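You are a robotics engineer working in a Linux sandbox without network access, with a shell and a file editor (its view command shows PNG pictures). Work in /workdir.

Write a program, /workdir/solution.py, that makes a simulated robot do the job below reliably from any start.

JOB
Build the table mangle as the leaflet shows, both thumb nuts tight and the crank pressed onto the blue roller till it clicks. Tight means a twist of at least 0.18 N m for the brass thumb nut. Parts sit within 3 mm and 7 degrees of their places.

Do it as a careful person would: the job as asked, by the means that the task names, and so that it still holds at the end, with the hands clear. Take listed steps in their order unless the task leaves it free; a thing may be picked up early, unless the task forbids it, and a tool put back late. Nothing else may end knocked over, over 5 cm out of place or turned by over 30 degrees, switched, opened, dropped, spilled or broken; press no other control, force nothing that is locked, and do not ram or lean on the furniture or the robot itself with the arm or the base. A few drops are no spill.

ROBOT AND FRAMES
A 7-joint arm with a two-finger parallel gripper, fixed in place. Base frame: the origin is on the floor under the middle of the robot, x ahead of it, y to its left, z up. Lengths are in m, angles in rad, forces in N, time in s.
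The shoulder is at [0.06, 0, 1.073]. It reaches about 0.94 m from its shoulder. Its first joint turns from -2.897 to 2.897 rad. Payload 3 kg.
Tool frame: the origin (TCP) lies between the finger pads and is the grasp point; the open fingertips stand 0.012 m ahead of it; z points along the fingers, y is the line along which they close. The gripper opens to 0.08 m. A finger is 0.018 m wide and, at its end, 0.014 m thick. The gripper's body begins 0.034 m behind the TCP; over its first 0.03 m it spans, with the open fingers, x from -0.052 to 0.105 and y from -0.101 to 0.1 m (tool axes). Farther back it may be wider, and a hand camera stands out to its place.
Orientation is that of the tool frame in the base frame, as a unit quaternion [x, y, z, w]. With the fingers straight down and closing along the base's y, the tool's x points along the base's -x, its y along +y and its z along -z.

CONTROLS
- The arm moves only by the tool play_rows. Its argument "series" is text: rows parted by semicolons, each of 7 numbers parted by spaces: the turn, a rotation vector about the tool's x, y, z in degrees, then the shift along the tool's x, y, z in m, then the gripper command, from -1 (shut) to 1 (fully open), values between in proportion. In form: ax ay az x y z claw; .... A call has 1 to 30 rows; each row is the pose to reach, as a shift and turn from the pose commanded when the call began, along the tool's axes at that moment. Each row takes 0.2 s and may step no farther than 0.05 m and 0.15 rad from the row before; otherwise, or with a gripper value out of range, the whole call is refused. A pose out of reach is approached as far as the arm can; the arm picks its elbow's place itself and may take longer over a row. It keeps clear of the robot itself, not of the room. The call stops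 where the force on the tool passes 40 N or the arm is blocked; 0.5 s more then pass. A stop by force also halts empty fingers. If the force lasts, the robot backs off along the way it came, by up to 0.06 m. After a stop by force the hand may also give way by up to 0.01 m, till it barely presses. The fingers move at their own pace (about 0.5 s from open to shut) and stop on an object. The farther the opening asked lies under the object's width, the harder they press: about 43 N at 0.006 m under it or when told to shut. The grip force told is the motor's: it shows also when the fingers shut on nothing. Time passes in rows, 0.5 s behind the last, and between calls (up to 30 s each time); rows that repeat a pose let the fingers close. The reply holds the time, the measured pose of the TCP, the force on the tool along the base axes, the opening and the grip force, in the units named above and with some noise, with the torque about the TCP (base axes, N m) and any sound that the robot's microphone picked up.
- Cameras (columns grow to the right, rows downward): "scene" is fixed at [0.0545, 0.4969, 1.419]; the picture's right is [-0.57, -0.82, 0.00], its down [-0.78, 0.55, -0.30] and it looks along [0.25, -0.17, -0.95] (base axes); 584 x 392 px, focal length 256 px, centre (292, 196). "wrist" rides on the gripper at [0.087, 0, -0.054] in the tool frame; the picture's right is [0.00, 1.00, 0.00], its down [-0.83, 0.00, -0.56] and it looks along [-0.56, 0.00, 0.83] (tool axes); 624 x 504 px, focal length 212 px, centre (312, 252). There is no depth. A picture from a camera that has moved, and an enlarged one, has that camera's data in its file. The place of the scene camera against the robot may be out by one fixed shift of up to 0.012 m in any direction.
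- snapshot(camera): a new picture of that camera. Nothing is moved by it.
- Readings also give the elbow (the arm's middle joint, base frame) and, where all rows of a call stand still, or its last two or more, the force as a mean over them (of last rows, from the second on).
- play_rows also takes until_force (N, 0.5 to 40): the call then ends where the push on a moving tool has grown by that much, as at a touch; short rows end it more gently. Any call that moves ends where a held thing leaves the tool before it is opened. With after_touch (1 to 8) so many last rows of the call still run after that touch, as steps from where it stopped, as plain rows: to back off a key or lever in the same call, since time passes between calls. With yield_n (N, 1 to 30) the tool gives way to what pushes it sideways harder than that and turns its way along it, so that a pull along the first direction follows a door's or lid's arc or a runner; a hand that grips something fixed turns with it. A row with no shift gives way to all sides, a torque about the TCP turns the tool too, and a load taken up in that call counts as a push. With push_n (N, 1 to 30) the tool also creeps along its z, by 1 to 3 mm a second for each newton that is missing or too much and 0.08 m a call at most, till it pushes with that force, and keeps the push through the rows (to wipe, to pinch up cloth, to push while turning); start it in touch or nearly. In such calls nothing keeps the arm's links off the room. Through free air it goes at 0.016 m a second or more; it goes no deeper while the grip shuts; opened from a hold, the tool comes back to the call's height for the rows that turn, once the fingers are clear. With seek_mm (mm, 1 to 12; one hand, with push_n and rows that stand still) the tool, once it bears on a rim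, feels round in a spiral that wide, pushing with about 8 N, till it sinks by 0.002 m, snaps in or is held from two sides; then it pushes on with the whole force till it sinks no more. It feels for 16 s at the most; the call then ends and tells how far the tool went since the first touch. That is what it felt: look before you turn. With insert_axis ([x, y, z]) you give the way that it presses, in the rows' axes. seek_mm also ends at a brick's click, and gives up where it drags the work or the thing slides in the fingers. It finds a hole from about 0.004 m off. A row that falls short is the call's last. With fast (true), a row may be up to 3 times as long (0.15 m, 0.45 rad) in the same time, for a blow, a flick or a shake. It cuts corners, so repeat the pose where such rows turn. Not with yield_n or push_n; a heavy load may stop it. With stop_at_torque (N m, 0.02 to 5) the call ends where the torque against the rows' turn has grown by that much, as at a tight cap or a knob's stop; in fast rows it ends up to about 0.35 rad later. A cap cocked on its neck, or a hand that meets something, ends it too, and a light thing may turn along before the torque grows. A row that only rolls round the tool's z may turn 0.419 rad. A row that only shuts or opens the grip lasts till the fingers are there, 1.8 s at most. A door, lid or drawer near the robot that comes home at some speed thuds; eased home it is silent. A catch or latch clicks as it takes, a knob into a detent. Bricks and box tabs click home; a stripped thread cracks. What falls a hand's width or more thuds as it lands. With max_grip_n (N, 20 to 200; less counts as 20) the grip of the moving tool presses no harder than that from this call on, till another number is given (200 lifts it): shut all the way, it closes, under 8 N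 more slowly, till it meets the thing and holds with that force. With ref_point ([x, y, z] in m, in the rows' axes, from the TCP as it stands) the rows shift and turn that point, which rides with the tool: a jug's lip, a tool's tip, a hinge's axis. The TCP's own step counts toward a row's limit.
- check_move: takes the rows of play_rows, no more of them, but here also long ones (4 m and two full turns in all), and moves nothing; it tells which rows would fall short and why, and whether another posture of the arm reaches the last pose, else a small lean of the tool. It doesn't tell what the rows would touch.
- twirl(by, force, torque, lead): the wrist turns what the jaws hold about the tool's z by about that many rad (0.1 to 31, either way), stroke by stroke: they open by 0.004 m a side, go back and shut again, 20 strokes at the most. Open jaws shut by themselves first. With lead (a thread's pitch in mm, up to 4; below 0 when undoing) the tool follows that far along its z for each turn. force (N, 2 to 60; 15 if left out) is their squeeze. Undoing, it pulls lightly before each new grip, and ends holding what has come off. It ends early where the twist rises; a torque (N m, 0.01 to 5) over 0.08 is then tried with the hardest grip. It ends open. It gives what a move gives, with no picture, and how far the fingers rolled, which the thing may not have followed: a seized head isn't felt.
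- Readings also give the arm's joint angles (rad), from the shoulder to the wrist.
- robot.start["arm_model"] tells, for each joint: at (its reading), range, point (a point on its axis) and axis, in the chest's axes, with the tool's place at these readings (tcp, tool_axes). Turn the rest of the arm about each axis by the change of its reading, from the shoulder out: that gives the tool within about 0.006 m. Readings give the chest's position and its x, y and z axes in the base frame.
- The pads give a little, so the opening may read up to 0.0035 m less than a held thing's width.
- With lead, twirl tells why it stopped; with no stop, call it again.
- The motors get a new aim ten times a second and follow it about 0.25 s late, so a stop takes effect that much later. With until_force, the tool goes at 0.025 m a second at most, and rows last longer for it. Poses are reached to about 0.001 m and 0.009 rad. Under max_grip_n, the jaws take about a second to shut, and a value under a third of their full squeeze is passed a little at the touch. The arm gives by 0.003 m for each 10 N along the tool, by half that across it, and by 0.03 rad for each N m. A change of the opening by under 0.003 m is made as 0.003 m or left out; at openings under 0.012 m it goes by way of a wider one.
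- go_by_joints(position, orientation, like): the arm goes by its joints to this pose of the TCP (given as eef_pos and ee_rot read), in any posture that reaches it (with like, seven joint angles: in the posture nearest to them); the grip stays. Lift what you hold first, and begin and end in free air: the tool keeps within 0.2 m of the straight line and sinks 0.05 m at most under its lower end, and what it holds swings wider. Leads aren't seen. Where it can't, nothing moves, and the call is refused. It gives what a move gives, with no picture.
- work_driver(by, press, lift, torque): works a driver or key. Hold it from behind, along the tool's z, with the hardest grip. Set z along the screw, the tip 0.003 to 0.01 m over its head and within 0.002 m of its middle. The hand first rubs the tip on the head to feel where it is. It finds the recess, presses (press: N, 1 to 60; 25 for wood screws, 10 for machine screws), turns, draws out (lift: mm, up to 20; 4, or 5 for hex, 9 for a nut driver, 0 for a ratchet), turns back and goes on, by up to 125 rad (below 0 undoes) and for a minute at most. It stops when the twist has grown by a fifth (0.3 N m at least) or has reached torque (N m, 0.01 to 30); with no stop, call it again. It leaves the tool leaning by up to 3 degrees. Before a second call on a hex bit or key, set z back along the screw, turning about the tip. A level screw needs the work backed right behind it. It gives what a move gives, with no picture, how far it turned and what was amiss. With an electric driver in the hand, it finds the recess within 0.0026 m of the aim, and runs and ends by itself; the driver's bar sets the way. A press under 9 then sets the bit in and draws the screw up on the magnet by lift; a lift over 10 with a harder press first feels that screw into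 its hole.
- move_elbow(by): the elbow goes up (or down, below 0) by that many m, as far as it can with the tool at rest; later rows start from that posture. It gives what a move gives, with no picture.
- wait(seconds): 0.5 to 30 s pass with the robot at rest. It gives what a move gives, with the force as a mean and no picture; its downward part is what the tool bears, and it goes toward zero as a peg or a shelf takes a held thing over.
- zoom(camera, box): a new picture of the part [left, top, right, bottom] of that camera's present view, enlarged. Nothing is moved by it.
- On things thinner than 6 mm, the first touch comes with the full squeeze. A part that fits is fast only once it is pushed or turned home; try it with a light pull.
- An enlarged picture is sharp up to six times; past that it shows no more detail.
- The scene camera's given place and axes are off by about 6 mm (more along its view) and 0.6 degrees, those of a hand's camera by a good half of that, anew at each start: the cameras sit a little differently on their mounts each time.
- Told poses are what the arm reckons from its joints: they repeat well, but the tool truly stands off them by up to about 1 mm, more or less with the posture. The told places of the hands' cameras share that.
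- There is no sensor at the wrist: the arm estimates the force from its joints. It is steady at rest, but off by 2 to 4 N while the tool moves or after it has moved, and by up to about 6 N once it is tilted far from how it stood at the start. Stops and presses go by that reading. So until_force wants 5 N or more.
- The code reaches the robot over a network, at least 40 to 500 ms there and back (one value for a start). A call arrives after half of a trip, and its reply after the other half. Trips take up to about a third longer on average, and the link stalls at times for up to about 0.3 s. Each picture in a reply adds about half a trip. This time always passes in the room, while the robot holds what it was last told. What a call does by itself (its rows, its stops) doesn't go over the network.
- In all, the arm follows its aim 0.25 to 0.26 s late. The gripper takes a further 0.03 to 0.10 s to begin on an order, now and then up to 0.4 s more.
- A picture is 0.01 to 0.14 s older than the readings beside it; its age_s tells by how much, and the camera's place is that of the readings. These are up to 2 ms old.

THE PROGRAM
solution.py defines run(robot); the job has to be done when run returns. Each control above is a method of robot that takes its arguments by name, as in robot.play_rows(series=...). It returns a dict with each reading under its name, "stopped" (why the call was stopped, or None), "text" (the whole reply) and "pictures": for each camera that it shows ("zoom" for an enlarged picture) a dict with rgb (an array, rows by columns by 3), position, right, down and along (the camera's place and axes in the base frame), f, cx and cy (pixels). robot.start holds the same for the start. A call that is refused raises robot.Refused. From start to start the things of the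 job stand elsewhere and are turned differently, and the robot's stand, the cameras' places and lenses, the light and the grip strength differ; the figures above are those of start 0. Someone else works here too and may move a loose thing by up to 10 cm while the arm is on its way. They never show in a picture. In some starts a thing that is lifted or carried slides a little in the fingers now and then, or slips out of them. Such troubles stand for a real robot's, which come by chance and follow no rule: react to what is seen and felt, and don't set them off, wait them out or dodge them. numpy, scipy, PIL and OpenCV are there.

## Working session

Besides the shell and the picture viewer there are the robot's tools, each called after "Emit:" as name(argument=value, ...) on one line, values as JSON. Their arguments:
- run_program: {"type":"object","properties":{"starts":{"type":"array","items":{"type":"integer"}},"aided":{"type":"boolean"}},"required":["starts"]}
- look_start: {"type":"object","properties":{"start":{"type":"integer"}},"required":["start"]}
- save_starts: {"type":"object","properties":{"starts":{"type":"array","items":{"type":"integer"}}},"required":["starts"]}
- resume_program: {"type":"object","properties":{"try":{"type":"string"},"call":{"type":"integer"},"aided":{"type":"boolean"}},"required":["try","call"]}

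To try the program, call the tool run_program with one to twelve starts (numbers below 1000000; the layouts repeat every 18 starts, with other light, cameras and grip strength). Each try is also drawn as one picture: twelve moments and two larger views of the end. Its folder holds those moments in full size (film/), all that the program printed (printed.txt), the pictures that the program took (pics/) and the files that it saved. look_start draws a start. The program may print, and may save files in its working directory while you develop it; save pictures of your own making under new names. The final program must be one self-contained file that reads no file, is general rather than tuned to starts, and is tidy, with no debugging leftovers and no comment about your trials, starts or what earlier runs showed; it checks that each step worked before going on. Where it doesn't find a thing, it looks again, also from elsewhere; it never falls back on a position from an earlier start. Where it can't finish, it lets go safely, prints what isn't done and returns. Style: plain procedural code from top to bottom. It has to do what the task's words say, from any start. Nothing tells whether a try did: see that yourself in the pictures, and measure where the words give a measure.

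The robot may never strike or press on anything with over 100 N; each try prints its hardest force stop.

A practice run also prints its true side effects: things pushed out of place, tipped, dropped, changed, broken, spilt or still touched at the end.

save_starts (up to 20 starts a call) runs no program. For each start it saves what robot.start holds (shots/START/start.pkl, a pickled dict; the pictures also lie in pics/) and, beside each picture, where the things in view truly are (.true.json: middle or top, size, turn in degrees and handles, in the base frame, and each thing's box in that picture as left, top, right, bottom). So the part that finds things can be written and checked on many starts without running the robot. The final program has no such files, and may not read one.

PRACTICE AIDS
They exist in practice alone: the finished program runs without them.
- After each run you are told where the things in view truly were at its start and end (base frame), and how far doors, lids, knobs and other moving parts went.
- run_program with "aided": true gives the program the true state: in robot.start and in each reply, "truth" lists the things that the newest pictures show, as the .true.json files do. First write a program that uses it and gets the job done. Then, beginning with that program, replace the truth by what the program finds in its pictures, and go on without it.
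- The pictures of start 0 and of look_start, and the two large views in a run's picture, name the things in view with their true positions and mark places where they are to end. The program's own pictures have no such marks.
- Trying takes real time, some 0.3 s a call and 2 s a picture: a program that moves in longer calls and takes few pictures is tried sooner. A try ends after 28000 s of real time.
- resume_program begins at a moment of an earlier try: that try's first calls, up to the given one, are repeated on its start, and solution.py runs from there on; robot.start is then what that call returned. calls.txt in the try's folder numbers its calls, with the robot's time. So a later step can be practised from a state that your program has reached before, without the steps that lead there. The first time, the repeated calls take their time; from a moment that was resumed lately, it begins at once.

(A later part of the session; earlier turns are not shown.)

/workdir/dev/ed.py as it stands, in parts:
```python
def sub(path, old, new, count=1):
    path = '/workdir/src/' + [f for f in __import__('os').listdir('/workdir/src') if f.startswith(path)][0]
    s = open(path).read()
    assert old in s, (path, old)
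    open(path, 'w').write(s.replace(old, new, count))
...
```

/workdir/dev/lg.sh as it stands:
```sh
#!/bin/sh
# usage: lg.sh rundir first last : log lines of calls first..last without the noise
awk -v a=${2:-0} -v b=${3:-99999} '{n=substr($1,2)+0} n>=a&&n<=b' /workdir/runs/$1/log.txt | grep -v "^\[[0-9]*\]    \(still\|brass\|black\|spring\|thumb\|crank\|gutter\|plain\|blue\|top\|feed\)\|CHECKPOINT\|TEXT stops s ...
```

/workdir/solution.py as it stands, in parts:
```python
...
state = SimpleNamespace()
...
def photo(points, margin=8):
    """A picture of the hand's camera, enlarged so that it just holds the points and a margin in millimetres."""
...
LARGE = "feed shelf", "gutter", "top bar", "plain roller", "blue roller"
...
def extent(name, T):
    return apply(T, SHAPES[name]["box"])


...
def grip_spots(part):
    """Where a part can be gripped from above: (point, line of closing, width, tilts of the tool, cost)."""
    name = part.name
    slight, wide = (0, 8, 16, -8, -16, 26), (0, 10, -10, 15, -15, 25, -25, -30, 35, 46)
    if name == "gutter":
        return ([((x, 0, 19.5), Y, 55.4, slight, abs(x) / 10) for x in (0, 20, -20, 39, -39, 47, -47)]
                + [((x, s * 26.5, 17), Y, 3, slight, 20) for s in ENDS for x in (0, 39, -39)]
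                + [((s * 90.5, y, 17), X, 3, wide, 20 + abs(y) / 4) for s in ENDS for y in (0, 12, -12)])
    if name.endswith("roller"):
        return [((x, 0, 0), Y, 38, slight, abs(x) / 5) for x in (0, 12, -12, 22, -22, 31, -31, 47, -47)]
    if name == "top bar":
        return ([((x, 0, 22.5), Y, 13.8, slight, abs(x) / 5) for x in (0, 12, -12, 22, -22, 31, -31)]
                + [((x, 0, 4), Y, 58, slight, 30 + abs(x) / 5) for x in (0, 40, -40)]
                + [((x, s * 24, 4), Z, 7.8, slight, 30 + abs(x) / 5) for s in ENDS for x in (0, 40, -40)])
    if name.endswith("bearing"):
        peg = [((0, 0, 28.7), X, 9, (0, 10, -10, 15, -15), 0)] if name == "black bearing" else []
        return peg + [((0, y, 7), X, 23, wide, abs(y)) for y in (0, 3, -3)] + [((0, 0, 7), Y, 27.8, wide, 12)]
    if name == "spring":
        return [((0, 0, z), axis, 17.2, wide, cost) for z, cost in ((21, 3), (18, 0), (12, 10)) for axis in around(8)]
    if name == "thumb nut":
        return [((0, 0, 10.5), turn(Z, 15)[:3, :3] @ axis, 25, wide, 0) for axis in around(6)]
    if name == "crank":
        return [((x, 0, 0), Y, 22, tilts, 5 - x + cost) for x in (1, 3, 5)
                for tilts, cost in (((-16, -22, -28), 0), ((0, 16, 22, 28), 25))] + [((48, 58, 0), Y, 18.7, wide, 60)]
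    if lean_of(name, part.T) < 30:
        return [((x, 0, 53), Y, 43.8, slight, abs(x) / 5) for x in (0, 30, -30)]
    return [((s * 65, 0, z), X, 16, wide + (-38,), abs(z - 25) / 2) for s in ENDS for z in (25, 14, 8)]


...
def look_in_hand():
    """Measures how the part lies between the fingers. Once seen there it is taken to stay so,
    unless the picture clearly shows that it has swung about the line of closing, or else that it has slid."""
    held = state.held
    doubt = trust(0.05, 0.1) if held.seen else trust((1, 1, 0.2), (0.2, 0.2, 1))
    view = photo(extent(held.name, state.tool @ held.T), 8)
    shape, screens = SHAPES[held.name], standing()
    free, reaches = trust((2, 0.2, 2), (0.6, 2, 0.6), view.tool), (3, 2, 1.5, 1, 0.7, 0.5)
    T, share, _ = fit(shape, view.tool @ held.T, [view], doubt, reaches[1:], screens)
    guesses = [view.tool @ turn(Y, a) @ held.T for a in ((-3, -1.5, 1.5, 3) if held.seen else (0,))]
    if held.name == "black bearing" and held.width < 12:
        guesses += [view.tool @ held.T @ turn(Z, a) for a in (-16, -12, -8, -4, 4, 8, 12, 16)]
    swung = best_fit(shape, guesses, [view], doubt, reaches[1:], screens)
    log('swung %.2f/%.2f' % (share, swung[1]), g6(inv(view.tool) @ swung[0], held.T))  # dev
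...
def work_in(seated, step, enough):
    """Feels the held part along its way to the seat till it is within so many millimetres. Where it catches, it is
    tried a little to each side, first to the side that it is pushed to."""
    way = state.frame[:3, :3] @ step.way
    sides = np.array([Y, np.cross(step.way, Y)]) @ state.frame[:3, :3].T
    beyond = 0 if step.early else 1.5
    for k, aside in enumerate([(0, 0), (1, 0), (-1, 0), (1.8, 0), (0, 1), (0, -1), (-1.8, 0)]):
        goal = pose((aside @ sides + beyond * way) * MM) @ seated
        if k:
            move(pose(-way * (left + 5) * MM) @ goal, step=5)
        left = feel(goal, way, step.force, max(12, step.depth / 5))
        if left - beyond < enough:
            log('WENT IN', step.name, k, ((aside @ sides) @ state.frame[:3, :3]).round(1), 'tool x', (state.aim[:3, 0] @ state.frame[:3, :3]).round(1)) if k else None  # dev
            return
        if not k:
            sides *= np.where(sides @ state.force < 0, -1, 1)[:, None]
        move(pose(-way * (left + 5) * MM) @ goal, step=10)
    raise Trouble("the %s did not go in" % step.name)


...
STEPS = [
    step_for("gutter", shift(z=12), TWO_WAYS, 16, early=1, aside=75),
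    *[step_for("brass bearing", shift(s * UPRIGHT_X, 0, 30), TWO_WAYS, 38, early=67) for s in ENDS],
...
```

```bash
cd /workdir && python - <<'EOF'
exec(open('dev/ed.py').read())
sub('80','''tried a little to each side, first to the side that it is pushed to."""''','''tried a little to each side, first to the side that it is pushed to. One that stops just short of the seat
    again and again is home, and merely lies lower in the fingers than was thought."""''')
sub('80','if left - beyond < enough:','if left - beyond < enough + 0.4 * k:')
sub('80','TWO_WAYS, 16, early=1, aside=75)','TWO_WAYS, 15, early=2, aside=75)')
sub('70','((x, 0, 19.5), Y, 55.4','((x, 0, 20), Y, 55.4')
sub('70','view = photo(extent(held.name, state.tool @ held.T), 8)','view = photo(extent(held.name, state.tool @ held.T), 16 if held.name in LARGE else 8)')
EOF
cat src/65_survey.py; sh dev/build.sh; python -c "import ast;ast.parse(open('solution.py').read())"
```

```text
# ---------------------------------------------------------------- keeping track of the loose parts

def radius_of(name):
    return np.linalg.norm(np.diff(SHAPES[name]["span"], axis=0)) / 2 / MM


def centre_of(part):
    return apply(part.T, middle_of(part.name))


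def lean_of(name, T):
    """Degrees by which a part leans out of the way that it usually lies."""
    if name.endswith("roller"):
        return abs(tilt_of(T[:3, 0]) - 90)
    lean = tilt_of(T[:3, 2])
    return min(lean, 180 - lean) if name in ("spring", "crank") else lean


def lies_flat(part):
    lean = lean_of(part.name, part.T)
    return lean < 10 or part.name == "spring" and lean > 88


def right_way_up(name, T):
    """A spring is the same from both ends."""
    return T @ shift(z=24) @ turn(X, 180) if name == "spring" and T[2, 2] < 0 else T


def missing():
    """The names of the parts whose whereabouts are not known."""
    names = [step.name for step in STEPS]
    for part in state.built + state.loose + [state.held] * bool(state.held):
        names.remove(part.name)
    return names


def at_heights(name, T, view, heights):
    """Poses that look alike in a view: the part higher or lower on its line of sight."""
    ray = apply(T, middle_of(name)) - view.camera[:3, 3]
    return [pose(ray / ray[2] * mm * MM) @ T for mm in heights]


def has_room(name, T, but):
    """Whether a part could lie there: not in another part and not sunk in the ground."""
    return least_room(SHAPES[name], T, ground()[:2] + standing(but)[:-1]) > -3.5


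def plausible(part, views, but):
    return max(in_sight(some_points(part), view.tool, but) for view in views) > 0.5 and has_room(part.name, part.T, but)


def usual_guesses(name, spot, window, view):
    """Poses of a part that lies as it is wont to; a spring is tried a step lower and higher too."""
    heights = (0, -BOARD_HEIGHT, BOARD_HEIGHT) if name == "spring" else (0,)
    return [T for _, guess in guess_near(name, usual_turns(name), spot, window, view, 4)
            for T in at_heights(name, guess, view, heights)]


def odd_guesses(name, spot, window, views, but):
    """Poses of a part that has tumbled, or leans on something."""
    guesses = []
    for view, lift in product(views, (-BASE_HEIGHT, 0, BASE_HEIGHT) if name in LARGE else (0,)):
        hits = [T for _, T in guess_near(name, all_turns(name), spot, window, view, 80, lift)]
        if name not in (*LARGE, "spring"):
            fits = [fit(SHAPES[name], T, [view], trust((6, 6, 3), 8), (3, 2.5, 2, 1.5, 1)) for T in hits]
            hits = [T for T, _, _ in sorted(fits, key=lambda result: -result[1])]
        free = ([T for T in at_heights(name, hit, view, (0, -4, 4, -8, 8)) if has_room(name, T, but)] for hit in hits)
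        guesses += chain(*islice(filter(None, free), 5))
    return guesses


def best_match(names, spot, views, but=None):
    """Which of the named parts lies near a spot, and how, with the share of it that the views bear out."""
    best, most = None, 0.5
    for odd, name in product((False, True), names):
        window = 16 if but or name in SMALL else 40
        if not odd:
            guesses = usual_guesses(name, spot, window, views[0])
        elif most < (0.78 if name in SMALL else 0.62) or not lies_flat(best):
            guesses = odd_guesses(name, spot, window, views, but)
        else:
            continue
        T, edges, colour = refine(name, guesses + ([but.T] if but else []), views, standing(but))
        if T is not None: log('   %s %s e%.2f c%.2f lean %.0f' % (name, odd, edges, colour, lean_of(name, T)), plausible(Part(name, T), views, but))  # dev
        lead = ODD_LEAD * (2 if name == "spring" else 1) if odd and best and lies_flat(best) else 0
        if edges * colour > most + lead and plausible(Part(name, T), views, but):
            best, most = Part(name, right_way_up(name, T)), edges * colour
    seen_log(best, most, spot, views)  # dev
    return best, most


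def locate(part):
    """Measures how a loose part lies, from a second side if need be. Tells whether it is there, or else forgets it."""
    views = [None]
    for _ in range(2):
        if not (views := look_at(centre_of(part), radius_of(part.name) + 10, part, views[0])):
            break
        match, score = best_match([part.name], centre_of(part), views, part)
        if score > 0.58:
            part.T = match.T
            return True
    state.loose.remove(part)
    return False


def frame_in(views, reaches, belief=trust((6, 6, 0.7), (0.1, 0.1, 3))):
    """The frame's pose as the views show it, and the share of its edges that they bear out."""
    return fit(FRAME, state.frame, views, belief, reaches, placed(state.built + state.loose))[:2]


def follow_frame():
    """The frame stands loose on the board. Looks at the whole of it; if it has slid, so has all that is in it."""
    tools = [state.frame @ turn(Z, yaw) @ shift(15, 0, 290) @ pointing_down(0) for yaw in (-90, -150, -30, 90)]
    tool = next((tool for tool in tools if in_reach(tool)), tools[0])
    belief, screens = trust((20, 20, 0.5), (0.05, 0.05, 8)), placed(state.built + state.loose)
    if state.held:
        screens.append((SHAPES[state.held.name], tool @ state.held.T))
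        eye = (tool @ CAMERA)[:3, 3]
        if len(seen_edges(FRAME, state.frame, eye, screens[-1:])) < 0.6 * len(seen_edges(FRAME, state.frame, eye)):
            return
    travel(tool)
    for margin in 12, 120:
        view = photo(apply(state.frame, FRAME["corners"]), margin)
        guesses = [state.frame @ turn(Z, yaw) for yaw in range(-margin // 4, margin // 4 + 1, 3)]
        guesses = [state.frame] + [T for _, T in search(ROUGH_FRAME, guesses, view, 2, margin, 3)]
        T, share, _ = best_fit(FRAME, guesses, [view], belief, (6, 4, 3, 2, 1.5, 1), screens)
        log('whole frame %.2f' % share, g6(inv(state.frame) @ T, np.eye(4))); show(view, FRAME, T)  # dev
        if share > 0.5:
            break
    else:
        raise Trouble("the mangle's frame does not show where it stood")
    slid = at_height(pose(T[:3, 3]) @ turn(Z, heading(T[:, 0])), state.frame[2, 3]) @ inv(state.frame)
    ends = apply(state.frame, box((-UPRIGHT_X, UPRIGHT_X), (0,), (0,)) * MM)
    if np.abs(apply(slid, ends) - ends).max() > 1.5 * MM:
        log('FRAME MOVED %.2f' % share, g6(inv(state.board) @ slid @ state.frame, np.eye(4)))  # dev
        state.frame = slid @ state.frame
        for part in state.built:
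            part.T = slid @ part.T


def still_there(part, views):
    views = sorted(views, key=lambda view: np.linalg.norm(project(view, centre_of(part)) - WRIST_SIZE / 2))[:1]
    T, edges, colour = refine(part.name, [part.T], views, standing(part))
    log('   still', part.name, '%.2f %.2f' % (edges, colour), '%.1f' % distance(T, part.T)[0])  # dev
    return edges * min(colour / 0.75, 1) > 0.4 and distance(T, part.T)[0] < 7


def look_into(spot, wanted):
    """Goes close to a spot, to see whether one of the wanted parts lies there."""
    names = [name for name in dict.fromkeys(wanted) if spot.tints[name] > (0.15 if name == "black bearing" else 0.24)]
    large = [name for name in names if name in LARGE and spot.length > 60]
    small = [name for name in names if name not in LARGE]
    log('spot', on_board(spot.place).round(), 'len %.0f area %.0f' % (spot.length, spot.area), large, small)  # dev
    for names, radius in (large, 135), (small, 70 if "crank" in small else 36):
        views = names and look_at(spot.place, radius)
        match, score = best_match(names, spot.place, views) if views else (None, 0)
        if match:
            return match, score
    return None, 0


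def look_under(shelf, wanted):
    """Looks in from the side under the feed shelf, which can hide a small part."""
    names = [name for name in dict.fromkeys(wanted) if name in SMALL]
    views = names and look_at(apply(shelf.T, 8 * MM * Z), 55)
    places = apply(shelf.T, box((-36, -12, 12, 36), (-12, 12), (8,)) * MM) if views else ()
    return max([(None, 0)] + [best_match(names, place, views) for place in places], key=lambda match: match[1])


def survey():
    """Looks over the whole board for the missing parts, each time from a little elsewhere,
    and goes close to whatever lies there unexplained."""
    state.opening = FULL_OPENING
    views = survey_views((0, -70, 70)[state.surveys % 3])
    state.surveys += 1
    state.grey = np.median([board_colour(view) for view in views], axis=0)
    keep_views(views, 'wide')  # dev
    frame, share = frame_in(views[1:2], (9, 7, 5, 4, 3, 3))
    log('frame in survey %.2f' % share, g6(frame, state.frame))  # dev
    if share < 0.4 or distance(frame, state.frame)[0] > 4:
        follow_frame()
    state.loose = [part for part in state.loose if still_there(part, views)]
    for part in large_parts(views, [name for name in missing() if name in LARGE], placed(state.built + state.loose)):
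        state.loose.append(part)
        if state.surveys > 1:
            locate(part)
    log('survey, large done; missing', missing())  # dev
    tried, doubtful = [], []
    while missing() and len(tried) < 24:
        spot = next((spot for spot in stray_spots(views, placed(state.built + state.loose))
                     if all(np.linalg.norm(spot.place - place) > 10 * MM for place in tried)), None)
        if spot is None:
            break
        tried.append(spot.place)
        match, score = look_into(spot, missing())
        if match:
            (state.loose if score > 0.68 else doubtful).append(match)
    for shelf in [part for part in state.loose if part.name == "feed shelf"]:
        match, score = look_under(shelf, missing())
        if match:
            doubtful.insert(0 if score > 0.68 else len(doubtful), match)
    for match in doubtful:
        if match.name in missing() and least_room(SHAPES[match.name], match.T, placed(state.loose)) > -3:
            state.loose.append(match)
    state.unfound = missing()
    log('survey done; missing', missing())  # dev
```

Emit:
run_program(starts=[115,125,126,127,128,129,130,131,132,133,134,135], aided=true)

```text
start 115: the program ran to its end; ended at 1478 s after 795 calls; force stops 0; side effects: none; picture: runs/042_start115/film.png
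truly, at the start (base frame, m): table mangle frame middle [0.663, -0.001, 0.808], turned -91.0 degrees; mangle gutter middle [0.49, 0.002, 0.737], turned -91.0 degrees; plain roller middle [0.68, -0.316, 0.748], turned -179.0 degrees; drive roller middle [0.605, -0.327, 0.748], turned 177.0 degrees; brass bearing middle [0.489, 0.314, 0.736], turned -149.0 degrees; black bearing middle [0.573, 0.303, 0.741], turned -174.0 degrees; coil spring middle [0.613, 0.17, 0.741], turned -91.0 degrees; brass bearing middle [0.416, -0.032, 0.736], turned 89.0 degrees; black bearing middle [0.527, 0.134, 0.741], turned 66.0 degrees; coil spring middle [0.446, 0.379, 0.741], turned -155.0 degrees; mangle top bar middle [0.731, 0.244, 0.742], turned -91.0 degrees; feed shelf middle [0.496, 0.232, 0.757], turned 179.0 degrees; brass thumb nut middle [0.614, 0.367, 0.737], turned 87.0 degrees; brass thumb nut middle [0.415, 0.105, 0.737], turned -57.0 degrees; black roller crank middle [0.477, -0.264, 0.739], turned -3.0 degrees; grey work board middle [0.559, -0.029, 0.732], turned -91.0 degrees
truly, at the end (base frame, m): table mangle frame middle [0.662, 0.0, 0.808], turned -91.0 degrees; mangle gutter middle [0.67, 0.001, 0.749], turned -90.0 degrees; plain roller middle [0.671, 0.0, 0.78], turned -1.0 degrees; drive roller middle [0.671, -0.011, 0.818], turned 180.0 degrees; black bearing middle [0.669, -0.099, 0.837], turned -91.0 degrees; black bearing middle [0.671, 0.101, 0.837], turned 89.0 degrees; mangle top bar middle [0.671, 0.0, 0.876], turned 90.0 degrees; feed shelf middle [0.619, 0.001, 0.769], turned -90.0 degrees; brass thumb nut middle [0.65, -0.1, 0.879], turned -5.0 degrees; brass thumb nut middle [0.692, 0.1, 0.879], turned -43.0 degrees; black roller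 crank middle [0.67, -0.155, 0.79], turned 136.0 degrees; grey work board middle [0.56, -0.029, 0.732], turned -91.0 degrees
Trying again: the spring did not go in.
Trying again: the crank did not go in.
The mangle is built.

start 125: the program ran to its end; ended at 1473 s after 635 calls; force stops 0; side effects: none; picture: runs/042_start125/film.png
truly, at the start (base frame, m): table mangle frame middle [0.471, -0.456, 0.808], turned -135.0 degrees; mangle gutter middle [0.208, -0.436, 0.737], turned 131.0 degrees; plain roller middle [0.263, -0.693, 0.748], turned 137.0 degrees; drive roller middle [0.202, -0.648, 0.748], turned 133.0 degrees; brass bearing middle [0.422, -0.273, 0.736], turned 19.0 degrees; black bearing middle [0.354, -0.287, 0.741], turned 54.0 degrees; coil spring middle [0.555, -0.299, 0.741], turned -135.0 degrees; brass bearing middle [0.598, -0.204, 0.736], turned -7.0 degrees; black bearing middle [0.384, -0.194, 0.741], turned -146.0 degrees; coil spring middle [0.673, -0.095, 0.741], turned 148.0 degrees; mangle top bar middle [0.675, -0.285, 0.742], turned -135.0 degrees; feed shelf middle [0.557, -0.105, 0.757], turned 47.0 degrees; brass thumb nut middle [0.668, -0.198, 0.737], turned -23.0 degrees; brass thumb nut middle [0.728, -0.139, 0.737], turned 37.0 degrees; black roller crank middle [0.329, -0.401, 0.739], turned -72.0 degrees
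truly, at the end (base frame, m): table mangle frame middle [0.471, -0.456, 0.808], turned -136.0 degrees; mangle gutter middle [0.477, -0.462, 0.749], turned 44.0 degrees; plain roller middle [0.477, -0.461, 0.78], turned -45.0 degrees; drive roller middle [0.469, -0.471, 0.818], turned 135.0 degrees; brass bearing middle [0.549, -0.392, 0.766], turned -136.0 degrees; black bearing middle [0.548, -0.392, 0.837], turned 45.0 degrees; brass bearing middle [0.406, -0.533, 0.766], turned 44.0 degrees; black bearing middle [0.406, -0.531, 0.837], turned -136.0 degrees; mangle top bar middle [0.477, -0.461, 0.876], turned 44.0 degrees; feed shelf middle [0.441, -0.425, 0.769], turned 44.0 degrees; brass thumb nut middle [0.563, -0.406, 0.879], turned -24.0 degrees; brass thumb nut middle [0.392, -0.518, 0.879], turned 43.0 degrees; black roller crank middle [0.366, -0.573, 0.79], turned -45.0 degrees; grey work board middle [0.378, -0.404, 0.732], turned -135.0 degrees
The mangle is built.

start 126: the program ran to its end; ended at 1796 s after 779 calls; force stops 0; side effects: none; picture: runs/042_start126/film.png
truly, at the start (base frame, m): table mangle frame middle [0.483, 0.525, 0.808], turned -45.0 degrees; mangle gutter middle [0.407, 0.332, 0.737], turned -172.0 degrees; plain roller middle [0.721, 0.318, 0.748], turned -133.0 degrees; drive roller middle [0.676, 0.257, 0.748], turned -137.0 degrees; brass bearing middle [0.231, 0.585, 0.736], turned 159.0 degrees; black bearing middle [0.153, 0.683, 0.745], turned 179.0 degrees; coil spring middle [0.325, 0.608, 0.741], turned -45.0 degrees; brass bearing middle [0.226, 0.409, 0.736], turned 44.0 degrees; black bearing middle [0.124, 0.734, 0.741], turned 31.0 degrees; coil spring middle [0.081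, 0.653, 0.741], turned 24.0 degrees; mangle top bar middle [0.298, 0.759, 0.742], turned -39.0 degrees; feed shelf middle [0.148, 0.559, 0.757], turned -45.0 degrees; brass thumb nut middle [0.069, 0.711, 0.73], turned 50.0 degrees; brass thumb nut middle [0.302, 0.552, 0.737], turned -6.0 degrees; black roller crank middle [0.508, 0.134, 0.74], turned -172.0 degrees; grey work board middle [0.431, 0.431, 0.732], turned -45.0 degrees
truly, at the end (base frame, m): table mangle frame middle [0.483, 0.525, 0.808], turned -45.0 degrees; plain roller middle [0.489, 0.531, 0.78], turned 45.0 degrees; drive roller middle [0.498, 0.523, 0.818], turned -135.0 degrees; black bearing middle [0.419, 0.601, 0.837], turned 135.0 degrees; black bearing middle [0.559, 0.461, 0.837], turned -45.0 degrees; coil spring middle [0.557, 0.46, 0.85], turned 169.0 degrees; mangle top bar middle [0.49, 0.532, 0.876], turned -45.0 degrees; feed shelf middle [0.452, 0.495, 0.769], turned -45.0 degrees; brass thumb nut middle [0.546, 0.447, 0.879], turned -91.0 degrees; brass thumb nut middle [0.433, 0.616, 0.879], turned -31.0 degrees; black roller crank middle [0.601, 0.421, 0.789], turned -139.0 degrees; grey work board middle [0.431, 0.431, 0.732], turned -45.0 degrees
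Trying again: the thumb nut has slipped out of the fingers.
Trying again: the hand has no room to put the crank in as it holds it.
Trying again: the hand has no room to put the crank in as it holds it.
Trying again: the feed shelf has slipped out of the fingers.
The mangle is built.

start 127: the program ran to its end; ended at 1575 s after 683 calls; force stops 0; side effects: none; picture: runs/042_start127/film.png
truly, at the start (base frame, m): table mangle frame middle [0.518, 0.49, 0.808], turned -45.0 degrees; mangle gutter middle [0.458, 0.24, 0.737], turned 46.0 degrees; plain roller middle [0.757, 0.283, 0.748], turned -133.0 degrees; drive roller middle [0.712, 0.222, 0.748], turned -136.0 degrees; brass bearing middle [0.272, 0.624, 0.736], turned -20.0 degrees; black bearing middle [0.371, 0.503, 0.741], turned 81.0 degrees; coil spring middle [0.361, 0.573, 0.741], turned -45.0 degrees; brass bearing middle [0.219, 0.682, 0.736], turned -105.0 degrees; black bearing middle [0.345, 0.373, 0.741], turned 20.0 degrees; coil spring middle [0.154, 0.588, 0.741], turned 74.0 degrees; mangle top bar middle [0.346, 0.693, 0.742], turned -45.0 degrees; feed shelf middle [0.221, 0.47, 0.757], turned 172.0 degrees; brass thumb nut middle [0.103, 0.545, 0.737], turned -159.0 degrees; brass thumb nut middle [0.176, 0.723, 0.737], turned 80.0 degrees; black roller crank middle [0.3, 0.319, 0.735], turned 143.0 degrees
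truly, at the end (base frame, m): table mangle frame middle [0.518, 0.49, 0.808], turned -45.0 degrees; plain roller middle [0.524, 0.496, 0.78], turned 45.0 degrees; drive roller middle [0.533, 0.488, 0.818], turned -135.0 degrees; black bearing middle [0.455, 0.567, 0.837], turned 135.0 degrees; black bearing middle [0.594, 0.426, 0.837], turned 135.0 degrees; coil spring middle [0.592, 0.424, 0.851], turned 79.0 degrees; mangle top bar middle [0.524, 0.496, 0.876], turned 135.0 degrees; feed shelf middle [0.488, 0.46, 0.769], turned 135.0 degrees; brass thumb nut middle [0.468, 0.581, 0.879], turned 94.0 degrees; brass thumb nut middle [0.581, 0.411, 0.879], turned 3.0 degrees; black roller crank middle [0.636, 0.387, 0.79], turned 45.0 degrees; grey work board middle [0.467, 0.396, 0.732], turned -45.0 degrees; mangle leaflet middle [0.647, 0.624, 0.853], turned -46.0 degrees
The mangle is built.

start 128: the program ran to its end; ended at 1183 s after 364 calls; force stops 0; side effects: none; picture: runs/042_start128/film.png
truly, at the start (base frame, m): table mangle frame middle [0.613, 0.03, 0.808], turned -90.0 degrees; mangle gutter middle [0.453, 0.087, 0.737], turned 82.0 degrees; plain roller middle [0.635, -0.285, 0.748], turned -178.0 degrees; drive roller middle [0.56, -0.296, 0.748], turned 178.0 degrees; brass bearing middle [0.363, 0.004, 0.736], turned 67.0 degrees; black bearing middle [0.325, 0.349, 0.736], turned 176.0 degrees; coil spring middle [0.56, 0.2, 0.741], turned -90.0 degrees; brass bearing middle [0.466, 0.297, 0.736], turned 45.0 degrees; black bearing middle [0.462, 0.423, 0.741], turned 167.0 degrees; coil spring middle [0.468, 0.242, 0.741], turned 78.0 degrees; mangle top bar middle [0.635, 0.295, 0.742], turned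 -90.0 degrees; feed shelf middle [0.4, 0.29, 0.757], turned -90.0 degrees; brass thumb nut middle [0.327, 0.304, 0.73], turned 99.0 degrees; brass thumb nut middle [0.545, 0.427, 0.737], turned -25.0 degrees; black roller crank middle [0.49, -0.094, 0.739], turned 7.0 degrees; grey work board middle [0.51, 0.0, 0.732], turned -90.0 degrees
truly, at the end (base frame, m): table mangle frame middle [0.613, 0.03, 0.808], turned -90.0 degrees; mangle gutter middle [0.314, 0.183, 0.731], turned 116.0 degrees; plain roller middle [0.635, -0.285, 0.748], turned -178.0 degrees; drive roller middle [0.56, -0.296, 0.748], turned 178.0 degrees; brass bearing middle [0.363, 0.004, 0.736], turned 67.0 degrees; black bearing middle [0.325, 0.349, 0.736], turned 176.0 degrees; coil spring middle [0.56, 0.2, 0.741], turned -90.0 degrees; brass bearing middle [0.466, 0.297, 0.736], turned 45.0 degrees; black bearing middle [0.462, 0.423, 0.741], turned 167.0 degrees; coil spring middle [0.468, 0.242, 0.741], turned 78.0 degrees; mangle top bar middle [0.635, 0.295, 0.742], turned -90.0 degrees; feed shelf middle [0.473, 0.05, 0.757], turned 90.0 degrees; brass thumb nut middle [0.327, 0.304, 0.73], turned 99.0 degrees; brass thumb nut middle [0.545, 0.427, 0.737], turned -25.0 degrees; black roller crank middle [0.49, -0.094, 0.739], turned 7.0 degrees; grey work board middle [0.51, 0.0, 0.732], turned -90.0 degrees
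Trying again: the gutter does not sit as it should.
Trying again: the gutter has slipped out of the fingers.
Trying again: no clear way was found.
Trying again: the gutter is no longer where it was.
Trying again: the gutter is no longer where it was.
Trying again: the gutter is no longer where it was.
Trying again: the gutter is no longer where it was.
Trying again: the gutter is no longer where it was.
Not done: the gutter could not be fitted; still to be fitted: gutter, brass bearing, brass bearing, plain roller, blue roller, black bearing, black bearing, spring, spring, top bar, thumb nut, thumb nut, crank, feed shelf.

start 129: the program ran to its end; ended at 1496 s after 668 calls; force stops 0; side effects: none; picture: runs/042_start129/film.png
truly, at the start (base frame, m): table mangle frame middle [0.491, 0.515, 0.808], turned -44.0 degrees; mangle gutter middle [0.352, 0.359, 0.737], turned 11.0 degrees; plain roller middle [0.731, 0.31, 0.748], turned -132.0 degrees; drive roller middle [0.687, 0.248, 0.748], turned -136.0 degrees; brass bearing middle [0.287, 0.526, 0.736], turned -123.0 degrees; black bearing middle [0.288, 0.452, 0.741], turned 23.0 degrees; coil spring middle [0.332, 0.596, 0.741], turned -44.0 degrees; brass bearing middle [0.268, 0.6, 0.736], turned -3.0 degrees; black bearing middle [0.164, 0.458, 0.741], turned 76.0 degrees; coil spring middle [0.231, 0.545, 0.741], turned 175.0 degrees; mangle top bar middle [0.316, 0.716, 0.742], turned -44.0 degrees; feed shelf middle [0.095, 0.562, 0.757], turned 157.0 degrees; brass thumb nut middle [0.149, 0.667, 0.737], turned -179.0 degrees; brass thumb nut middle [0.153, 0.731, 0.737], turned -170.0 degrees; black roller crank middle [0.611, 0.23, 0.739], turned -56.0 degrees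; grey work board middle [0.44, 0.42, 0.732], turned -44.0 degrees
truly, at the end (base frame, m): table mangle frame middle [0.49, 0.514, 0.808], turned -44.0 degrees; mangle gutter middle [0.496, 0.521, 0.749], turned -44.0 degrees; plain roller middle [0.496, 0.52, 0.78], turned 46.0 degrees; drive roller middle [0.505, 0.513, 0.818], turned -134.0 degrees; brass bearing middle [0.424, 0.591, 0.766], turned 136.0 degrees; black bearing middle [0.425, 0.59, 0.837], turned -44.0 degrees; brass bearing middle [0.568, 0.451, 0.766], turned -45.0 degrees; black bearing middle [0.567, 0.451, 0.837], turned 136.0 degrees; mangle top bar middle [0.497, 0.521, 0.876], turned 135.0 degrees; feed shelf middle [0.46, 0.484, 0.769], turned -45.0 degrees; brass thumb nut middle [0.439, 0.605, 0.879], turned 10.0 degrees; brass thumb nut middle [0.554, 0.437, 0.879], turned 132.0 degrees; black roller crank middle [0.609, 0.412, 0.789], turned 46.0 degrees; grey work board middle [0.44, 0.42, 0.732], turned -44.0 degrees; mangle leaflet middle [0.725, 0.569, 0.853], turned -49.0 degrees
The mangle is built.

start 130: the program ran to its end; ended at 1530 s after 641 calls; force stops 0; side effects: none; picture: runs/042_start130/film.png
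truly, at the start (base frame, m): table mangle frame middle [0.342, 0.525, 0.808], turned -45.0 degrees; mangle gutter middle [0.219, 0.403, 0.737], turned -45.0 degrees; plain roller middle [0.58, 0.318, 0.748], turned -133.0 degrees; drive roller middle [0.535, 0.257, 0.748], turned -137.0 degrees; brass bearing middle [0.168, 0.317, 0.736], turned -53.0 degrees; black bearing middle [-0.046, 0.552, 0.741], turned 113.0 degrees; coil spring middle [0.184, 0.608, 0.741], turned -45.0 degrees; brass bearing middle [0.134, 0.525, 0.736], turned -39.0 degrees; black bearing middle [-0.068, 0.694, 0.741], turned 109.0 degrees; coil spring middle [0.003, 0.479, 0.741], turned 11.0 degrees; mangle top bar middle [0.17, 0.728, 0.742], turned -45.0 degrees; feed shelf middle [0.1, 0.415, 0.757], turned -36.0 degrees; brass thumb nut middle [0.054, 0.563, 0.737], turned -52.0 degrees; brass thumb nut middle [-0.057, 0.616, 0.737], turned -64.0 degrees; black roller crank middle [0.448, 0.264, 0.739], turned 146.0 degrees; grey work board middle [0.29, 0.431, 0.732], turned -45.0 degrees
truly, at the end (base frame, m): table mangle frame middle [0.342, 0.526, 0.808], turned -45.0 degrees; mangle gutter middle [0.347, 0.532, 0.749], turned 135.0 degrees; plain roller middle [0.347, 0.532, 0.78], turned 45.0 degrees; drive roller middle [0.356, 0.524, 0.818], turned -135.0 degrees; brass bearing middle [0.277, 0.603, 0.766], turned 135.0 degrees; black bearing middle [0.277, 0.602, 0.837], turned 135.0 degrees; brass bearing middle [0.419, 0.461, 0.766], turned -46.0 degrees; black bearing middle [0.418, 0.461, 0.837], turned 135.0 degrees; mangle top bar middle [0.348, 0.532, 0.876], turned -45.0 degrees; feed shelf middle [0.311, 0.495, 0.769], turned -45.0 degrees; brass thumb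 nut middle [0.291, 0.617, 0.879], turned -110.0 degrees; brass thumb nut middle [0.404, 0.447, 0.879], turned -79.0 degrees; black roller crank middle [0.458, 0.421, 0.789], turned -136.0 degrees; grey work board middle [0.29, 0.431, 0.732], turned -45.0 degrees
The mangle is built.

start 131: the program ran to its end; ended at 1509 s after 673 calls; force stops 0; side effects: none; picture: runs/042_start131/film.png
truly, at the start (base frame, m): table mangle frame middle [0.491, 0.517, 0.808], turned -45.0 degrees; mangle gutter middle [0.418, 0.294, 0.737], turned 16.0 degrees; plain roller middle [0.728, 0.308, 0.748], turned -134.0 degrees; drive roller middle [0.683, 0.247, 0.748], turned -137.0 degrees; brass bearing middle [0.206, 0.446, 0.736], turned 26.0 degrees; black bearing middle [0.134, 0.469, 0.736], turned -106.0 degrees; coil spring middle [0.333, 0.6, 0.741], turned -45.0 degrees; brass bearing middle [0.28, 0.488, 0.736], turned -155.0 degrees; black bearing middle [0.068, 0.54, 0.738], turned 178.0 degrees; coil spring middle [0.118, 0.721, 0.741], turned 150.0 degrees; mangle top bar middle [0.32, 0.721, 0.742], turned -45.0 degrees; feed shelf middle [0.1, 0.61, 0.757], turned -52.0 degrees; brass thumb nut middle [0.26, 0.609, 0.737], turned -25.0 degrees; brass thumb nut middle [0.27, 0.67, 0.737], turned 22.0 degrees; black roller crank middle [0.58, 0.145, 0.739], turned -169.0 degrees; grey work board middle [0.439, 0.423, 0.732], turned -45.0 degrees
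truly, at the end (base frame, m): table mangle frame middle [0.491, 0.517, 0.808], turned -45.0 degrees; mangle gutter middle [0.497, 0.523, 0.749], turned -46.0 degrees; plain roller middle [0.497, 0.523, 0.78], turned 45.0 degrees; drive roller middle [0.505, 0.515, 0.818], turned -135.0 degrees; brass bearing middle [0.568, 0.451, 0.766], turned 134.0 degrees; black bearing middle [0.567, 0.453, 0.837], turned -45.0 degrees; brass bearing middle [0.427, 0.595, 0.766], turned 135.0 degrees; black bearing middle [0.427, 0.593, 0.837], turned 135.0 degrees; mangle top bar middle [0.498, 0.523, 0.876], turned 135.0 degrees; feed shelf middle [0.46, 0.486, 0.769], turned -45.0 degrees; brass thumb nut middle [0.441, 0.608, 0.879], turned -37.0 degrees; brass thumb nut middle [0.553, 0.438, 0.879], turned -9.0 degrees; black roller crank middle [0.607, 0.412, 0.789], turned 46.0 degrees; grey work board middle [0.439, 0.423, 0.732], turned -45.0 degrees; mangle leaflet middle [0.672, 0.607, 0.853], turned -43.0 degrees
The mangle is built.

start 132: the program ran to its end; ended at 1461 s after 698 calls; force stops 1, the hardest at 54 N; side effects: none; picture: runs/042_start132/film.png
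truly, at the start (base frame, m): table mangle frame middle [0.412, 0.596, 0.808], turned -45.0 degrees; mangle gutter middle [0.257, 0.457, 0.737], turned 38.0 degrees; plain roller middle [0.651, 0.389, 0.748], turned -133.0 degrees; drive roller middle [0.606, 0.328, 0.748], turned -136.0 degrees; brass bearing middle [0.274, 0.605, 0.736], turned 61.0 degrees; black bearing middle [0.146, 0.522, 0.741], turned -64.0 degrees; coil spring middle [0.238, 0.687, 0.741], turned -147.0 degrees; brass bearing middle [0.127, 0.779, 0.736], turned -117.0 degrees; black bearing middle [0.226, 0.557, 0.741], turned 176.0 degrees; coil spring middle [0.124, 0.558, 0.741], turned 122.0 degrees; mangle top bar middle [0.24, 0.799, 0.742], turned -45.0 degrees; feed shelf middle [0.025, 0.699, 0.757], turned 143.0 degrees; brass thumb nut middle [0.04, 0.564, 0.73], turned -69.0 degrees; brass thumb nut middle [-0.016, 0.65, 0.737], turned -161.0 degrees; black roller crank middle [0.446, 0.327, 0.739], turned -70.0 degrees
truly, at the end (base frame, m): table mangle frame middle [0.412, 0.596, 0.808], turned -45.0 degrees; mangle gutter middle [0.418, 0.603, 0.749], turned -45.0 degrees; plain roller middle [0.418, 0.602, 0.78], turned 45.0 degrees; drive roller middle [0.426, 0.595, 0.818], turned -135.0 degrees; brass bearing middle [0.347, 0.674, 0.766], turned 135.0 degrees; black bearing middle [0.488, 0.532, 0.837], turned -45.0 degrees; coil spring middle [0.486, 0.53, 0.851], turned -102.0 degrees; black bearing middle [0.348, 0.672, 0.837], turned 135.0 degrees; mangle top bar middle [0.417, 0.602, 0.876], turned -45.0 degrees; feed shelf middle [0.381, 0.566, 0.769], turned 135.0 degrees; brass thumb nut middle [0.475, 0.517, 0.879], turned 130.0 degrees; brass thumb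 nut middle [0.362, 0.687, 0.879], turned 117.0 degrees; black roller crank middle [0.529, 0.493, 0.789], turned 45.0 degrees; grey work board middle [0.361, 0.502, 0.732], turned -45.0 degrees
Trying again: the hand has no room to put the feed shelf in as it holds it.
Trying again: the hand has no room to put the feed shelf in as it holds it.
The mangle is built.

start 133: the program ran to its end; ended at 975 s after 387 calls; force stops 0; side effects: none; picture: runs/042_start133/film.png
truly, at the start (base frame, m): table mangle frame middle [0.663, -0.001, 0.808], turned -91.0 degrees; mangle gutter middle [0.49, 0.002, 0.737], turned -91.0 degrees; plain roller middle [0.68, -0.316, 0.748], turned -179.0 degrees; drive roller middle [0.605, -0.327, 0.748], turned 177.0 degrees; brass bearing middle [0.489, 0.314, 0.736], turned -149.0 degrees; black bearing middle [0.573, 0.303, 0.741], turned -174.0 degrees; coil spring middle [0.613, 0.17, 0.741], turned -91.0 degrees; brass bearing middle [0.416, -0.032, 0.736], turned 89.0 degrees; black bearing middle [0.527, 0.134, 0.741], turned 66.0 degrees; coil spring middle [0.446, 0.379, 0.741], turned -155.0 degrees; mangle top bar middle [0.731, 0.244, 0.742], turned -91.0 degrees; feed shelf middle [0.496, 0.232, 0.757], turned 179.0 degrees; brass thumb nut middle [0.614, 0.367, 0.737], turned 87.0 degrees; brass thumb nut middle [0.415, 0.105, 0.737], turned -57.0 degrees; black roller crank middle [0.477, -0.264, 0.739], turned -3.0 degrees; grey work board middle [0.559, -0.029, 0.732], turned -91.0 degrees
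truly, at the end (base frame, m): table mangle frame middle [0.663, -0.001, 0.808], turned -91.0 degrees; mangle gutter middle [0.672, 0.0, 0.749], turned -91.0 degrees; plain roller middle [0.68, -0.316, 0.748], turned -179.0 degrees; drive roller middle [0.605, -0.327, 0.748], turned 177.0 degrees; brass bearing middle [0.67, -0.101, 0.766], turned 88.0 degrees; black bearing middle [0.573, 0.303, 0.741], turned -174.0 degrees; coil spring middle [0.613, 0.17, 0.741], turned -91.0 degrees; brass bearing middle [0.674, 0.099, 0.766], turned -93.0 degrees; black bearing middle [0.527, 0.134, 0.741], turned 66.0 degrees; coil spring middle [0.446, 0.379, 0.741], turned -155.0 degrees; mangle top bar middle [0.731, 0.244, 0.742], turned -91.0 degrees; feed shelf middle [0.496, 0.232, 0.757], turned 179.0 degrees; brass thumb nut middle [0.614, 0.367, 0.737], turned 87.0 degrees; brass thumb nut middle [0.415, 0.105, 0.737], turned -57.0 degrees; black roller crank middle [0.477, -0.264, 0.739], turned -3.0 degrees; grey work board middle [0.559, -0.029, 0.732], turned -91.0 degrees
Trying again: the gutter is no longer where it was.
Trying again: no plain roller was found.
Trying again: no plain roller was found.
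Trying again: no plain roller was found.
Trying again: no plain roller was found.
Trying again: no plain roller was found.
Trying again: no plain roller was found.
Trying again: no plain roller was found.
Trying again: no plain roller was found.
Not done: the plain roller could not be fitted; still to be fitted: plain roller, blue roller, black bearing, black bearing, spring, spring, top bar, thumb nut, thumb nut, crank, feed shelf.

start 134: the program ran to its end; ended at 1441 s after 688 calls; force stops 0; side effects: none; picture: runs/042_start134/film.png
truly, at the start (base frame, m): table mangle frame middle [0.483, 0.455, 0.808], turned -45.0 degrees; mangle gutter middle [0.406, 0.206, 0.737], turned -55.0 degrees; plain roller middle [0.721, 0.247, 0.748], turned -133.0 degrees; drive roller middle [0.676, 0.186, 0.748], turned -136.0 degrees; brass bearing middle [0.07, 0.486, 0.736], turned 142.0 degrees; black bearing middle [0.319, 0.306, 0.741], turned -63.0 degrees; coil spring middle [0.325, 0.537, 0.741], turned -45.0 degrees; brass bearing middle [0.243, 0.421, 0.736], turned 52.0 degrees; black bearing middle [0.119, 0.414, 0.736], turned 74.0 degrees; coil spring middle [0.341, 0.426, 0.741], turned 114.0 degrees; mangle top bar middle [0.319, 0.726, 0.741], turned 105.0 degrees; feed shelf middle [0.148, 0.488, 0.757], turned -45.0 degrees; brass thumb nut middle [0.059, 0.571, 0.737], turned -128.0 degrees; brass thumb nut middle [0.221, 0.648, 0.737], turned 66.0 degrees; black roller crank middle [0.496, 0.059, 0.735], turned 146.0 degrees
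truly, at the end (base frame, m): table mangle frame middle [0.483, 0.454, 0.808], turned -45.0 degrees; mangle gutter middle [0.489, 0.461, 0.749], turned -45.0 degrees; plain roller middle [0.488, 0.461, 0.78], turned 45.0 degrees; drive roller middle [0.498, 0.452, 0.818], turned -135.0 degrees; brass bearing middle [0.56, 0.39, 0.766], turned -45.0 degrees; black bearing middle [0.419, 0.531, 0.837], turned -45.0 degrees; brass bearing middle [0.418, 0.532, 0.766], turned -45.0 degrees; black bearing middle [0.559, 0.39, 0.837], turned -45.0 degrees; mangle top bar middle [0.489, 0.461, 0.876], turned -45.0 degrees; feed shelf middle [0.452, 0.424, 0.769], turned -45.0 degrees; brass thumb nut middle [0.545, 0.376, 0.879], turned -150.0 degrees; brass thumb nut middle [0.433, 0.546, 0.879], turned 33.0 degrees; black roller crank middle [0.601, 0.351, 0.79], turned 45.0 degrees; grey work board middle [0.431, 0.361, 0.732], turned -45.0 degrees; mangle leaflet middle [0.684, 0.552, 0.853], turned -52.0 degrees
The mangle is built.

start 135: the program ran to its end; ended at 1686 s after 691 calls; force stops 0; side effects: none; picture: runs/042_start135/film.png
truly, at the start (base frame, m): table mangle frame middle [0.521, 0.412, 0.808], turned -44.0 degrees; mangle gutter middle [0.4, 0.289, 0.737], turned -44.0 degrees; plain roller middle [0.762, 0.208, 0.748], turned -133.0 degrees; drive roller middle [0.717, 0.146, 0.748], turned -136.0 degrees; brass bearing middle [0.366, 0.237, 0.736], turned 31.0 degrees; black bearing middle [0.201, 0.682, 0.739], turned 91.0 degrees; coil spring middle [0.363, 0.494, 0.741], turned -44.0 degrees; brass bearing middle [0.247, 0.461, 0.736], turned -63.0 degrees; black bearing middle [0.174, 0.518, 0.741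], turned -43.0 degrees; coil spring middle [0.269, 0.589, 0.741], turned 98.0 degrees; mangle top bar middle [0.348, 0.614, 0.742], turned -44.0 degrees; feed shelf middle [0.129, 0.471, 0.757], turned -35.0 degrees; brass thumb nut middle [0.124, 0.589, 0.737], turned -46.0 degrees; brass thumb nut middle [0.385, 0.391, 0.737], turned 89.0 degrees; black roller crank middle [0.577, 0.222, 0.739], turned 135.0 degrees; grey work board middle [0.471, 0.318, 0.732], turned -44.0 degrees
truly, at the end (base frame, m): table mangle frame middle [0.521, 0.412, 0.808], turned -44.0 degrees; mangle gutter middle [0.527, 0.419, 0.749], turned -45.0 degrees; plain roller middle [0.528, 0.418, 0.78], turned 46.0 degrees; drive roller middle [0.536, 0.411, 0.818], turned -134.0 degrees; brass bearing middle [0.456, 0.49, 0.766], turned -44.0 degrees; black bearing middle [0.598, 0.349, 0.837], turned 136.0 degrees; brass bearing middle [0.6, 0.349, 0.766], turned -45.0 degrees; black bearing middle [0.457, 0.488, 0.837], turned -44.0 degrees; mangle top bar middle [0.528, 0.42, 0.876], turned -44.0 degrees; feed shelf middle [0.492, 0.382, 0.769], turned 136.0 degrees; brass thumb nut middle [0.585, 0.334, 0.879], turned -109.0 degrees; brass thumb nut middle [0.47, 0.503, 0.879], turned 45.0 degrees; black roller crank middle [0.64, 0.311, 0.789], turned 46.0 degrees; grey work board middle [0.471, 0.318, 0.732], turned -44.0 degrees; mangle leaflet middle [0.672, 0.561, 0.853], turned -53.0 degrees
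Trying again: the brass bearing has slipped out of the fingers.
Trying again: the top bar has slipped out of the fingers.
The mangle is built.
```

```bash
cd /workdir && sh dev/lg.sh 042_start133 1 330 170 | grep -v "spot\|swung\|feel \|in hand" | head -90
```

```text
[2] overview -0.25173027188917096 0 0.7884899749378681
[12] calibrated [0.88 0.79 0.78 0.69 0.78] chi 14 [-2.5  0.1  3.2  0.3 -0.1 -0.2]
[12] calibrated [0.87 0.79 0.77 0.69 0.78] chi 12 [-2.5  0.1  3.2  0.3 -0.1 -0.2]
[12] leaflet 0.89 [150.9 -51.8  -8.9   0.    0.   -8.8] [ 49.07 151.79  -8.97]
[12] ===== 0 gutter
[18] frame in survey 0.79 [-0.2  0.4 -0.2  0.   0.1 -0.1]
[18]    large gutter 0.98 [  -1. -182.    7.]
[18]    large feed shelf 0.93 [-230. -181.   28.]
[18]    large top bar 0.88 [-246.   55.   13.]
[18]    large blue roller 0.86 [327. -61.  18.]
[18]    large plain roller 0.49 [-107. -295.   10.]
[18] survey, large done; missing ['brass bearing', 'brass bearing', 'black bearing', 'black bearing', 'spring', 'spring', 'thumb nut', 'thumb nut', 'crank']
[22] match crank 0.74 [ 266. -191.   11.] lean 0 truth crank T89 [-0.2  0.2  0.5]
[26] match None 0.50 [315.  16.   8.] None truth plain roller T90 [  2.4  -0.1 -11.3]
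[30] match black bearing 0.96 [-133. -147.   12.] lean 0 truth black bearing T0 [ 0.6  0.7 -0.5]
[34] match thumb nut 0.96 [-102. -260.    8.] lean 0 truth thumb nut T0 [-0.2  0.6 -0.1]
[38] match brass bearing 0.89 [  35. -255.    8.] lean 0 truth brass bearing T0 [0.8 0.4 0.9]
[42] match brass bearing 0.90 [-311. -189.    9.] lean 0 truth brass bearing T0 [ 0.1 -0.   1.2]
[46] match thumb nut 0.97 [-367.  -65.    8.] lean 0 truth thumb nut T0 [ 0.3  0.2 -0. ]
[50] match spring 0.89 [-376. -233.   12.] lean 0 truth spring T0 [ 0.2  0.3 -0.3]
[55] match None 0.50 [263.  24.   8.] None truth plain roller T90 [ 11.5  51.5 -11.3]
[60] match black bearing 0.93 [-303. -105.   12.] lean 0 truth black bearing T0 [ 0.   0.7 -0. ]
[65] match None 0.50 [315.  -7.   8.] None truth plain roller T90 [-19.8  -0.1 -11.3]
[69] match None 0.50 [413.  16.   8.] None truth plain roller T90 [  0.6 -97.9 -11.3]
[73] match None 0.50 [295.  -7.   8.] None truth plain roller T90 [-19.8  20.6 -11.3]
[77] match None 0.50 [217.  14.   8.] None truth plain roller T90 [  2.2  98.3 -11.3]
[82] match None 0.50 [-267. -271.    8.] None truth brass bearing T0 [-82.4 -43.3   0.7]
[86] match spring 0.93 [-170.  -62.   12.] lean 0 truth spring T0 [ 0.3  0.7 -0.3]
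[86] survey done; missing []
[90] match gutter 0.98 [   0. -181.    9.] lean 0 truth gutter T0 [1.2 0.3 0.4]
[94] match feed shelf 0.77 [-230. -180.   28.] lean 0 truth feed shelf T0 [ 0.5  0.1 -0.7]
[94] grip gutter [47  0 20] [0. 1. 0.] tilt 8 69.4
[97] hover fit 0.03 [-0.4  0.5 -0.2  0.2 -0.  -0.4]
[97] TROUBLE the gutter is no longer where it was
[103] frame in survey 0.78 [-0.5  0.  -0.2  0.   0.1  0.1]
[103]    large gutter 0.98 [  53. -169.    7.]
[107] match gutter 0.94 [  53. -169.    9.] lean 0 truth gutter T0 [-0.4  0.3  0.2]
[107] survey, large done; missing ['spring']
[111] match None 0.50 [258.  15.   8.] None truth plain roller T90 [  2.8  56.9 -11.3]
[115] match None 0.50 [216.  10.   8.] None truth plain roller T90 [ -1.   98.9 -11.3]
[119] match None 0.50 [314.  -6.   8.] None truth plain roller T90 [-18.6   1.3 -11.3]
[123] match None 0.50 [392.  15.   8.] None truth plain roller T90 [  0.8 -77.1 -11.3]
[128] match None 0.50 [-214. -129.    8.] None truth feed shelf T0 [ 51.8 -16.7 -20.3]
[132] match spring 0.96 [-170.  -63.   12.] lean 0 truth spring T0 [-0.1  0.4 -0.3]
[132] survey done; missing []
[136] match gutter 0.96 [  53. -169.    8.] lean 0 truth gutter T0 [ 0.1  0.2 -0.1]
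[140] match feed shelf 0.94 [-229. -180.   28.] lean 0 truth feed shelf T0 [ 0.3 -0.3 -0.3]
[140] grip gutter [47  0 20] [0. 1. 0.] tilt 8 69.4
[143] hover fit 0.87 [ 0.  -0.3 -0.5 -0.1 -0.1 -0.1]
[146] gripped w 55.4 of 55.4 F [-1.4 -0.9  2.7] [ 0.1 -0.4  0.4  0.2  0.   0.1]
[148] seat room 5.0
[150] seat room 6.6
[153] frame here 0.80 [ 0.1 -0.1  0.1 -0.   0.  -0. ]
[162] frame here 0.79 [ 0.1 -0.5  0.8 -0.   0.1 -0. ]
[171] SITS gutter 0.83 [-0.  -0.2  0.4] 0.1 truth [-1.2 -0.   1. ] T0 frame [-0.5 -0.   0. ]
[171] ===== 1 brass bearing
[175] match brass bearing 0.90 [  35. -255.    8.] lean 0 truth brass bearing T0 [0.7 0.5 0.9]
[179] match feed shelf 0.96 [-230. -181.   28.] lean 0 truth feed shelf T0 [ 0.2  0.1 -0.6]
[179] grip brass bearing [ 0 -3  7] [1. 0. 0.] tilt 10 37
[181] hover fit 0.91 [ 0.  -0.3  0.1 -0.7  0.3 -0.4]
[184] gripped w 22.9 of 23.0 F [-1.  -0.2  1.9] [ 0.4 -0.2  0.3  0.3 -0.   0.2]
[186] seat room 6.7
[189] seat room 7.0
[192] frame here 0.79 [ 0.1 -0.   0.7  0.1  0.1  0. ]
[203] SITS brass bearing 0.83 [0.2 0.1 0.5] 1.7 truth [-0.2  0.2 -0.9] T0 frame [-0.1 -0.1 -0.3]
[203] ===== 2 brass bearing
[207] match brass bearing 0.90 [-312. -189.    8.] lean 0 truth brass bearing T0 [0.5 0.2 0.4]
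[211] match feed shelf 0.89 [-229. -180.   28.] lean 0 truth feed shelf T0 [ 0.3 -0.4 -0.1]
[211] grip brass bearing [0 3 7] [1. 0. 0.] tilt 15 37
[213] hover fit 0.92 [ 0.  -0.1  0.7  0.2  0.1 -0.1]
[216] gripped w 22.9 of 23.0 F [-1.  -0.8  1.7] [ 0.3 -0.5  0.8 -0.1 -0.1 -0.1]
[218] seat room 6.7
[222] frame here 0.78 [-0.  -0.1  0.6 -0.1 -0.1  0. ]
[230] elbow 0.013 [ 0.21  0.62 -0.43  1.68  0.22  1.16 -0.28] [ 0.3 -0.7  0.2  0.1 -0.2  0.2]
[233] elbow 0.016 [ 0.28  0.58 -0.37  1.75  0.27  0.86  1.36] [ 0.6 -0.4  0.3 -0.1 -0.1  0.2]
[235] SITS brass bearing 0.86 [-0.6  0.1  0.5] 0.7 truth [-0.1 -0.2 -0.9] T0 frame [-0.3 -0.1 -0.1]
[235] ===== 3 plain roller
[239] match None 0.50 [-107. -295.   10.] None truth thumb nut T0 [-35.3   6.4   1.5]
[243] match None 0.50 [-107. -295.   10.] None truth thumb nut T0 [-35.3   6.4   1.5]
[250] frame in survey 0.86 [-0.1  0.2 -0.1  0.   0.1  0.1]
[250]    large plain roller 0.43 [306.  58.  19.]
[254] match None 0.50 [306.  58.  19.] None truth plain roller T90 [44.9  8.4 -0.4]
[258] match None 0.50 [306.  58.  19.] None truth plain roller T90 [44.9  8.4 -0.4]
[258] survey, large done; missing ['plain roller']
[258] survey done; missing ['plain roller']
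[258] TROUBLE no plain roller was found
[264] frame in survey 0.81 [-0.1  0.2 -0.3  0.1  0.1  0. ]
[264]    large plain roller 0.41 [221.  64.  19.]
[268] match None 0.50 [221.  64.  19.] None truth plain roller T90 [52.7 93.4 -0.2]
[272] match None 0.50 [221.  64.  19.] None truth plain roller T90 [52.7 93.4 -0.2]
```

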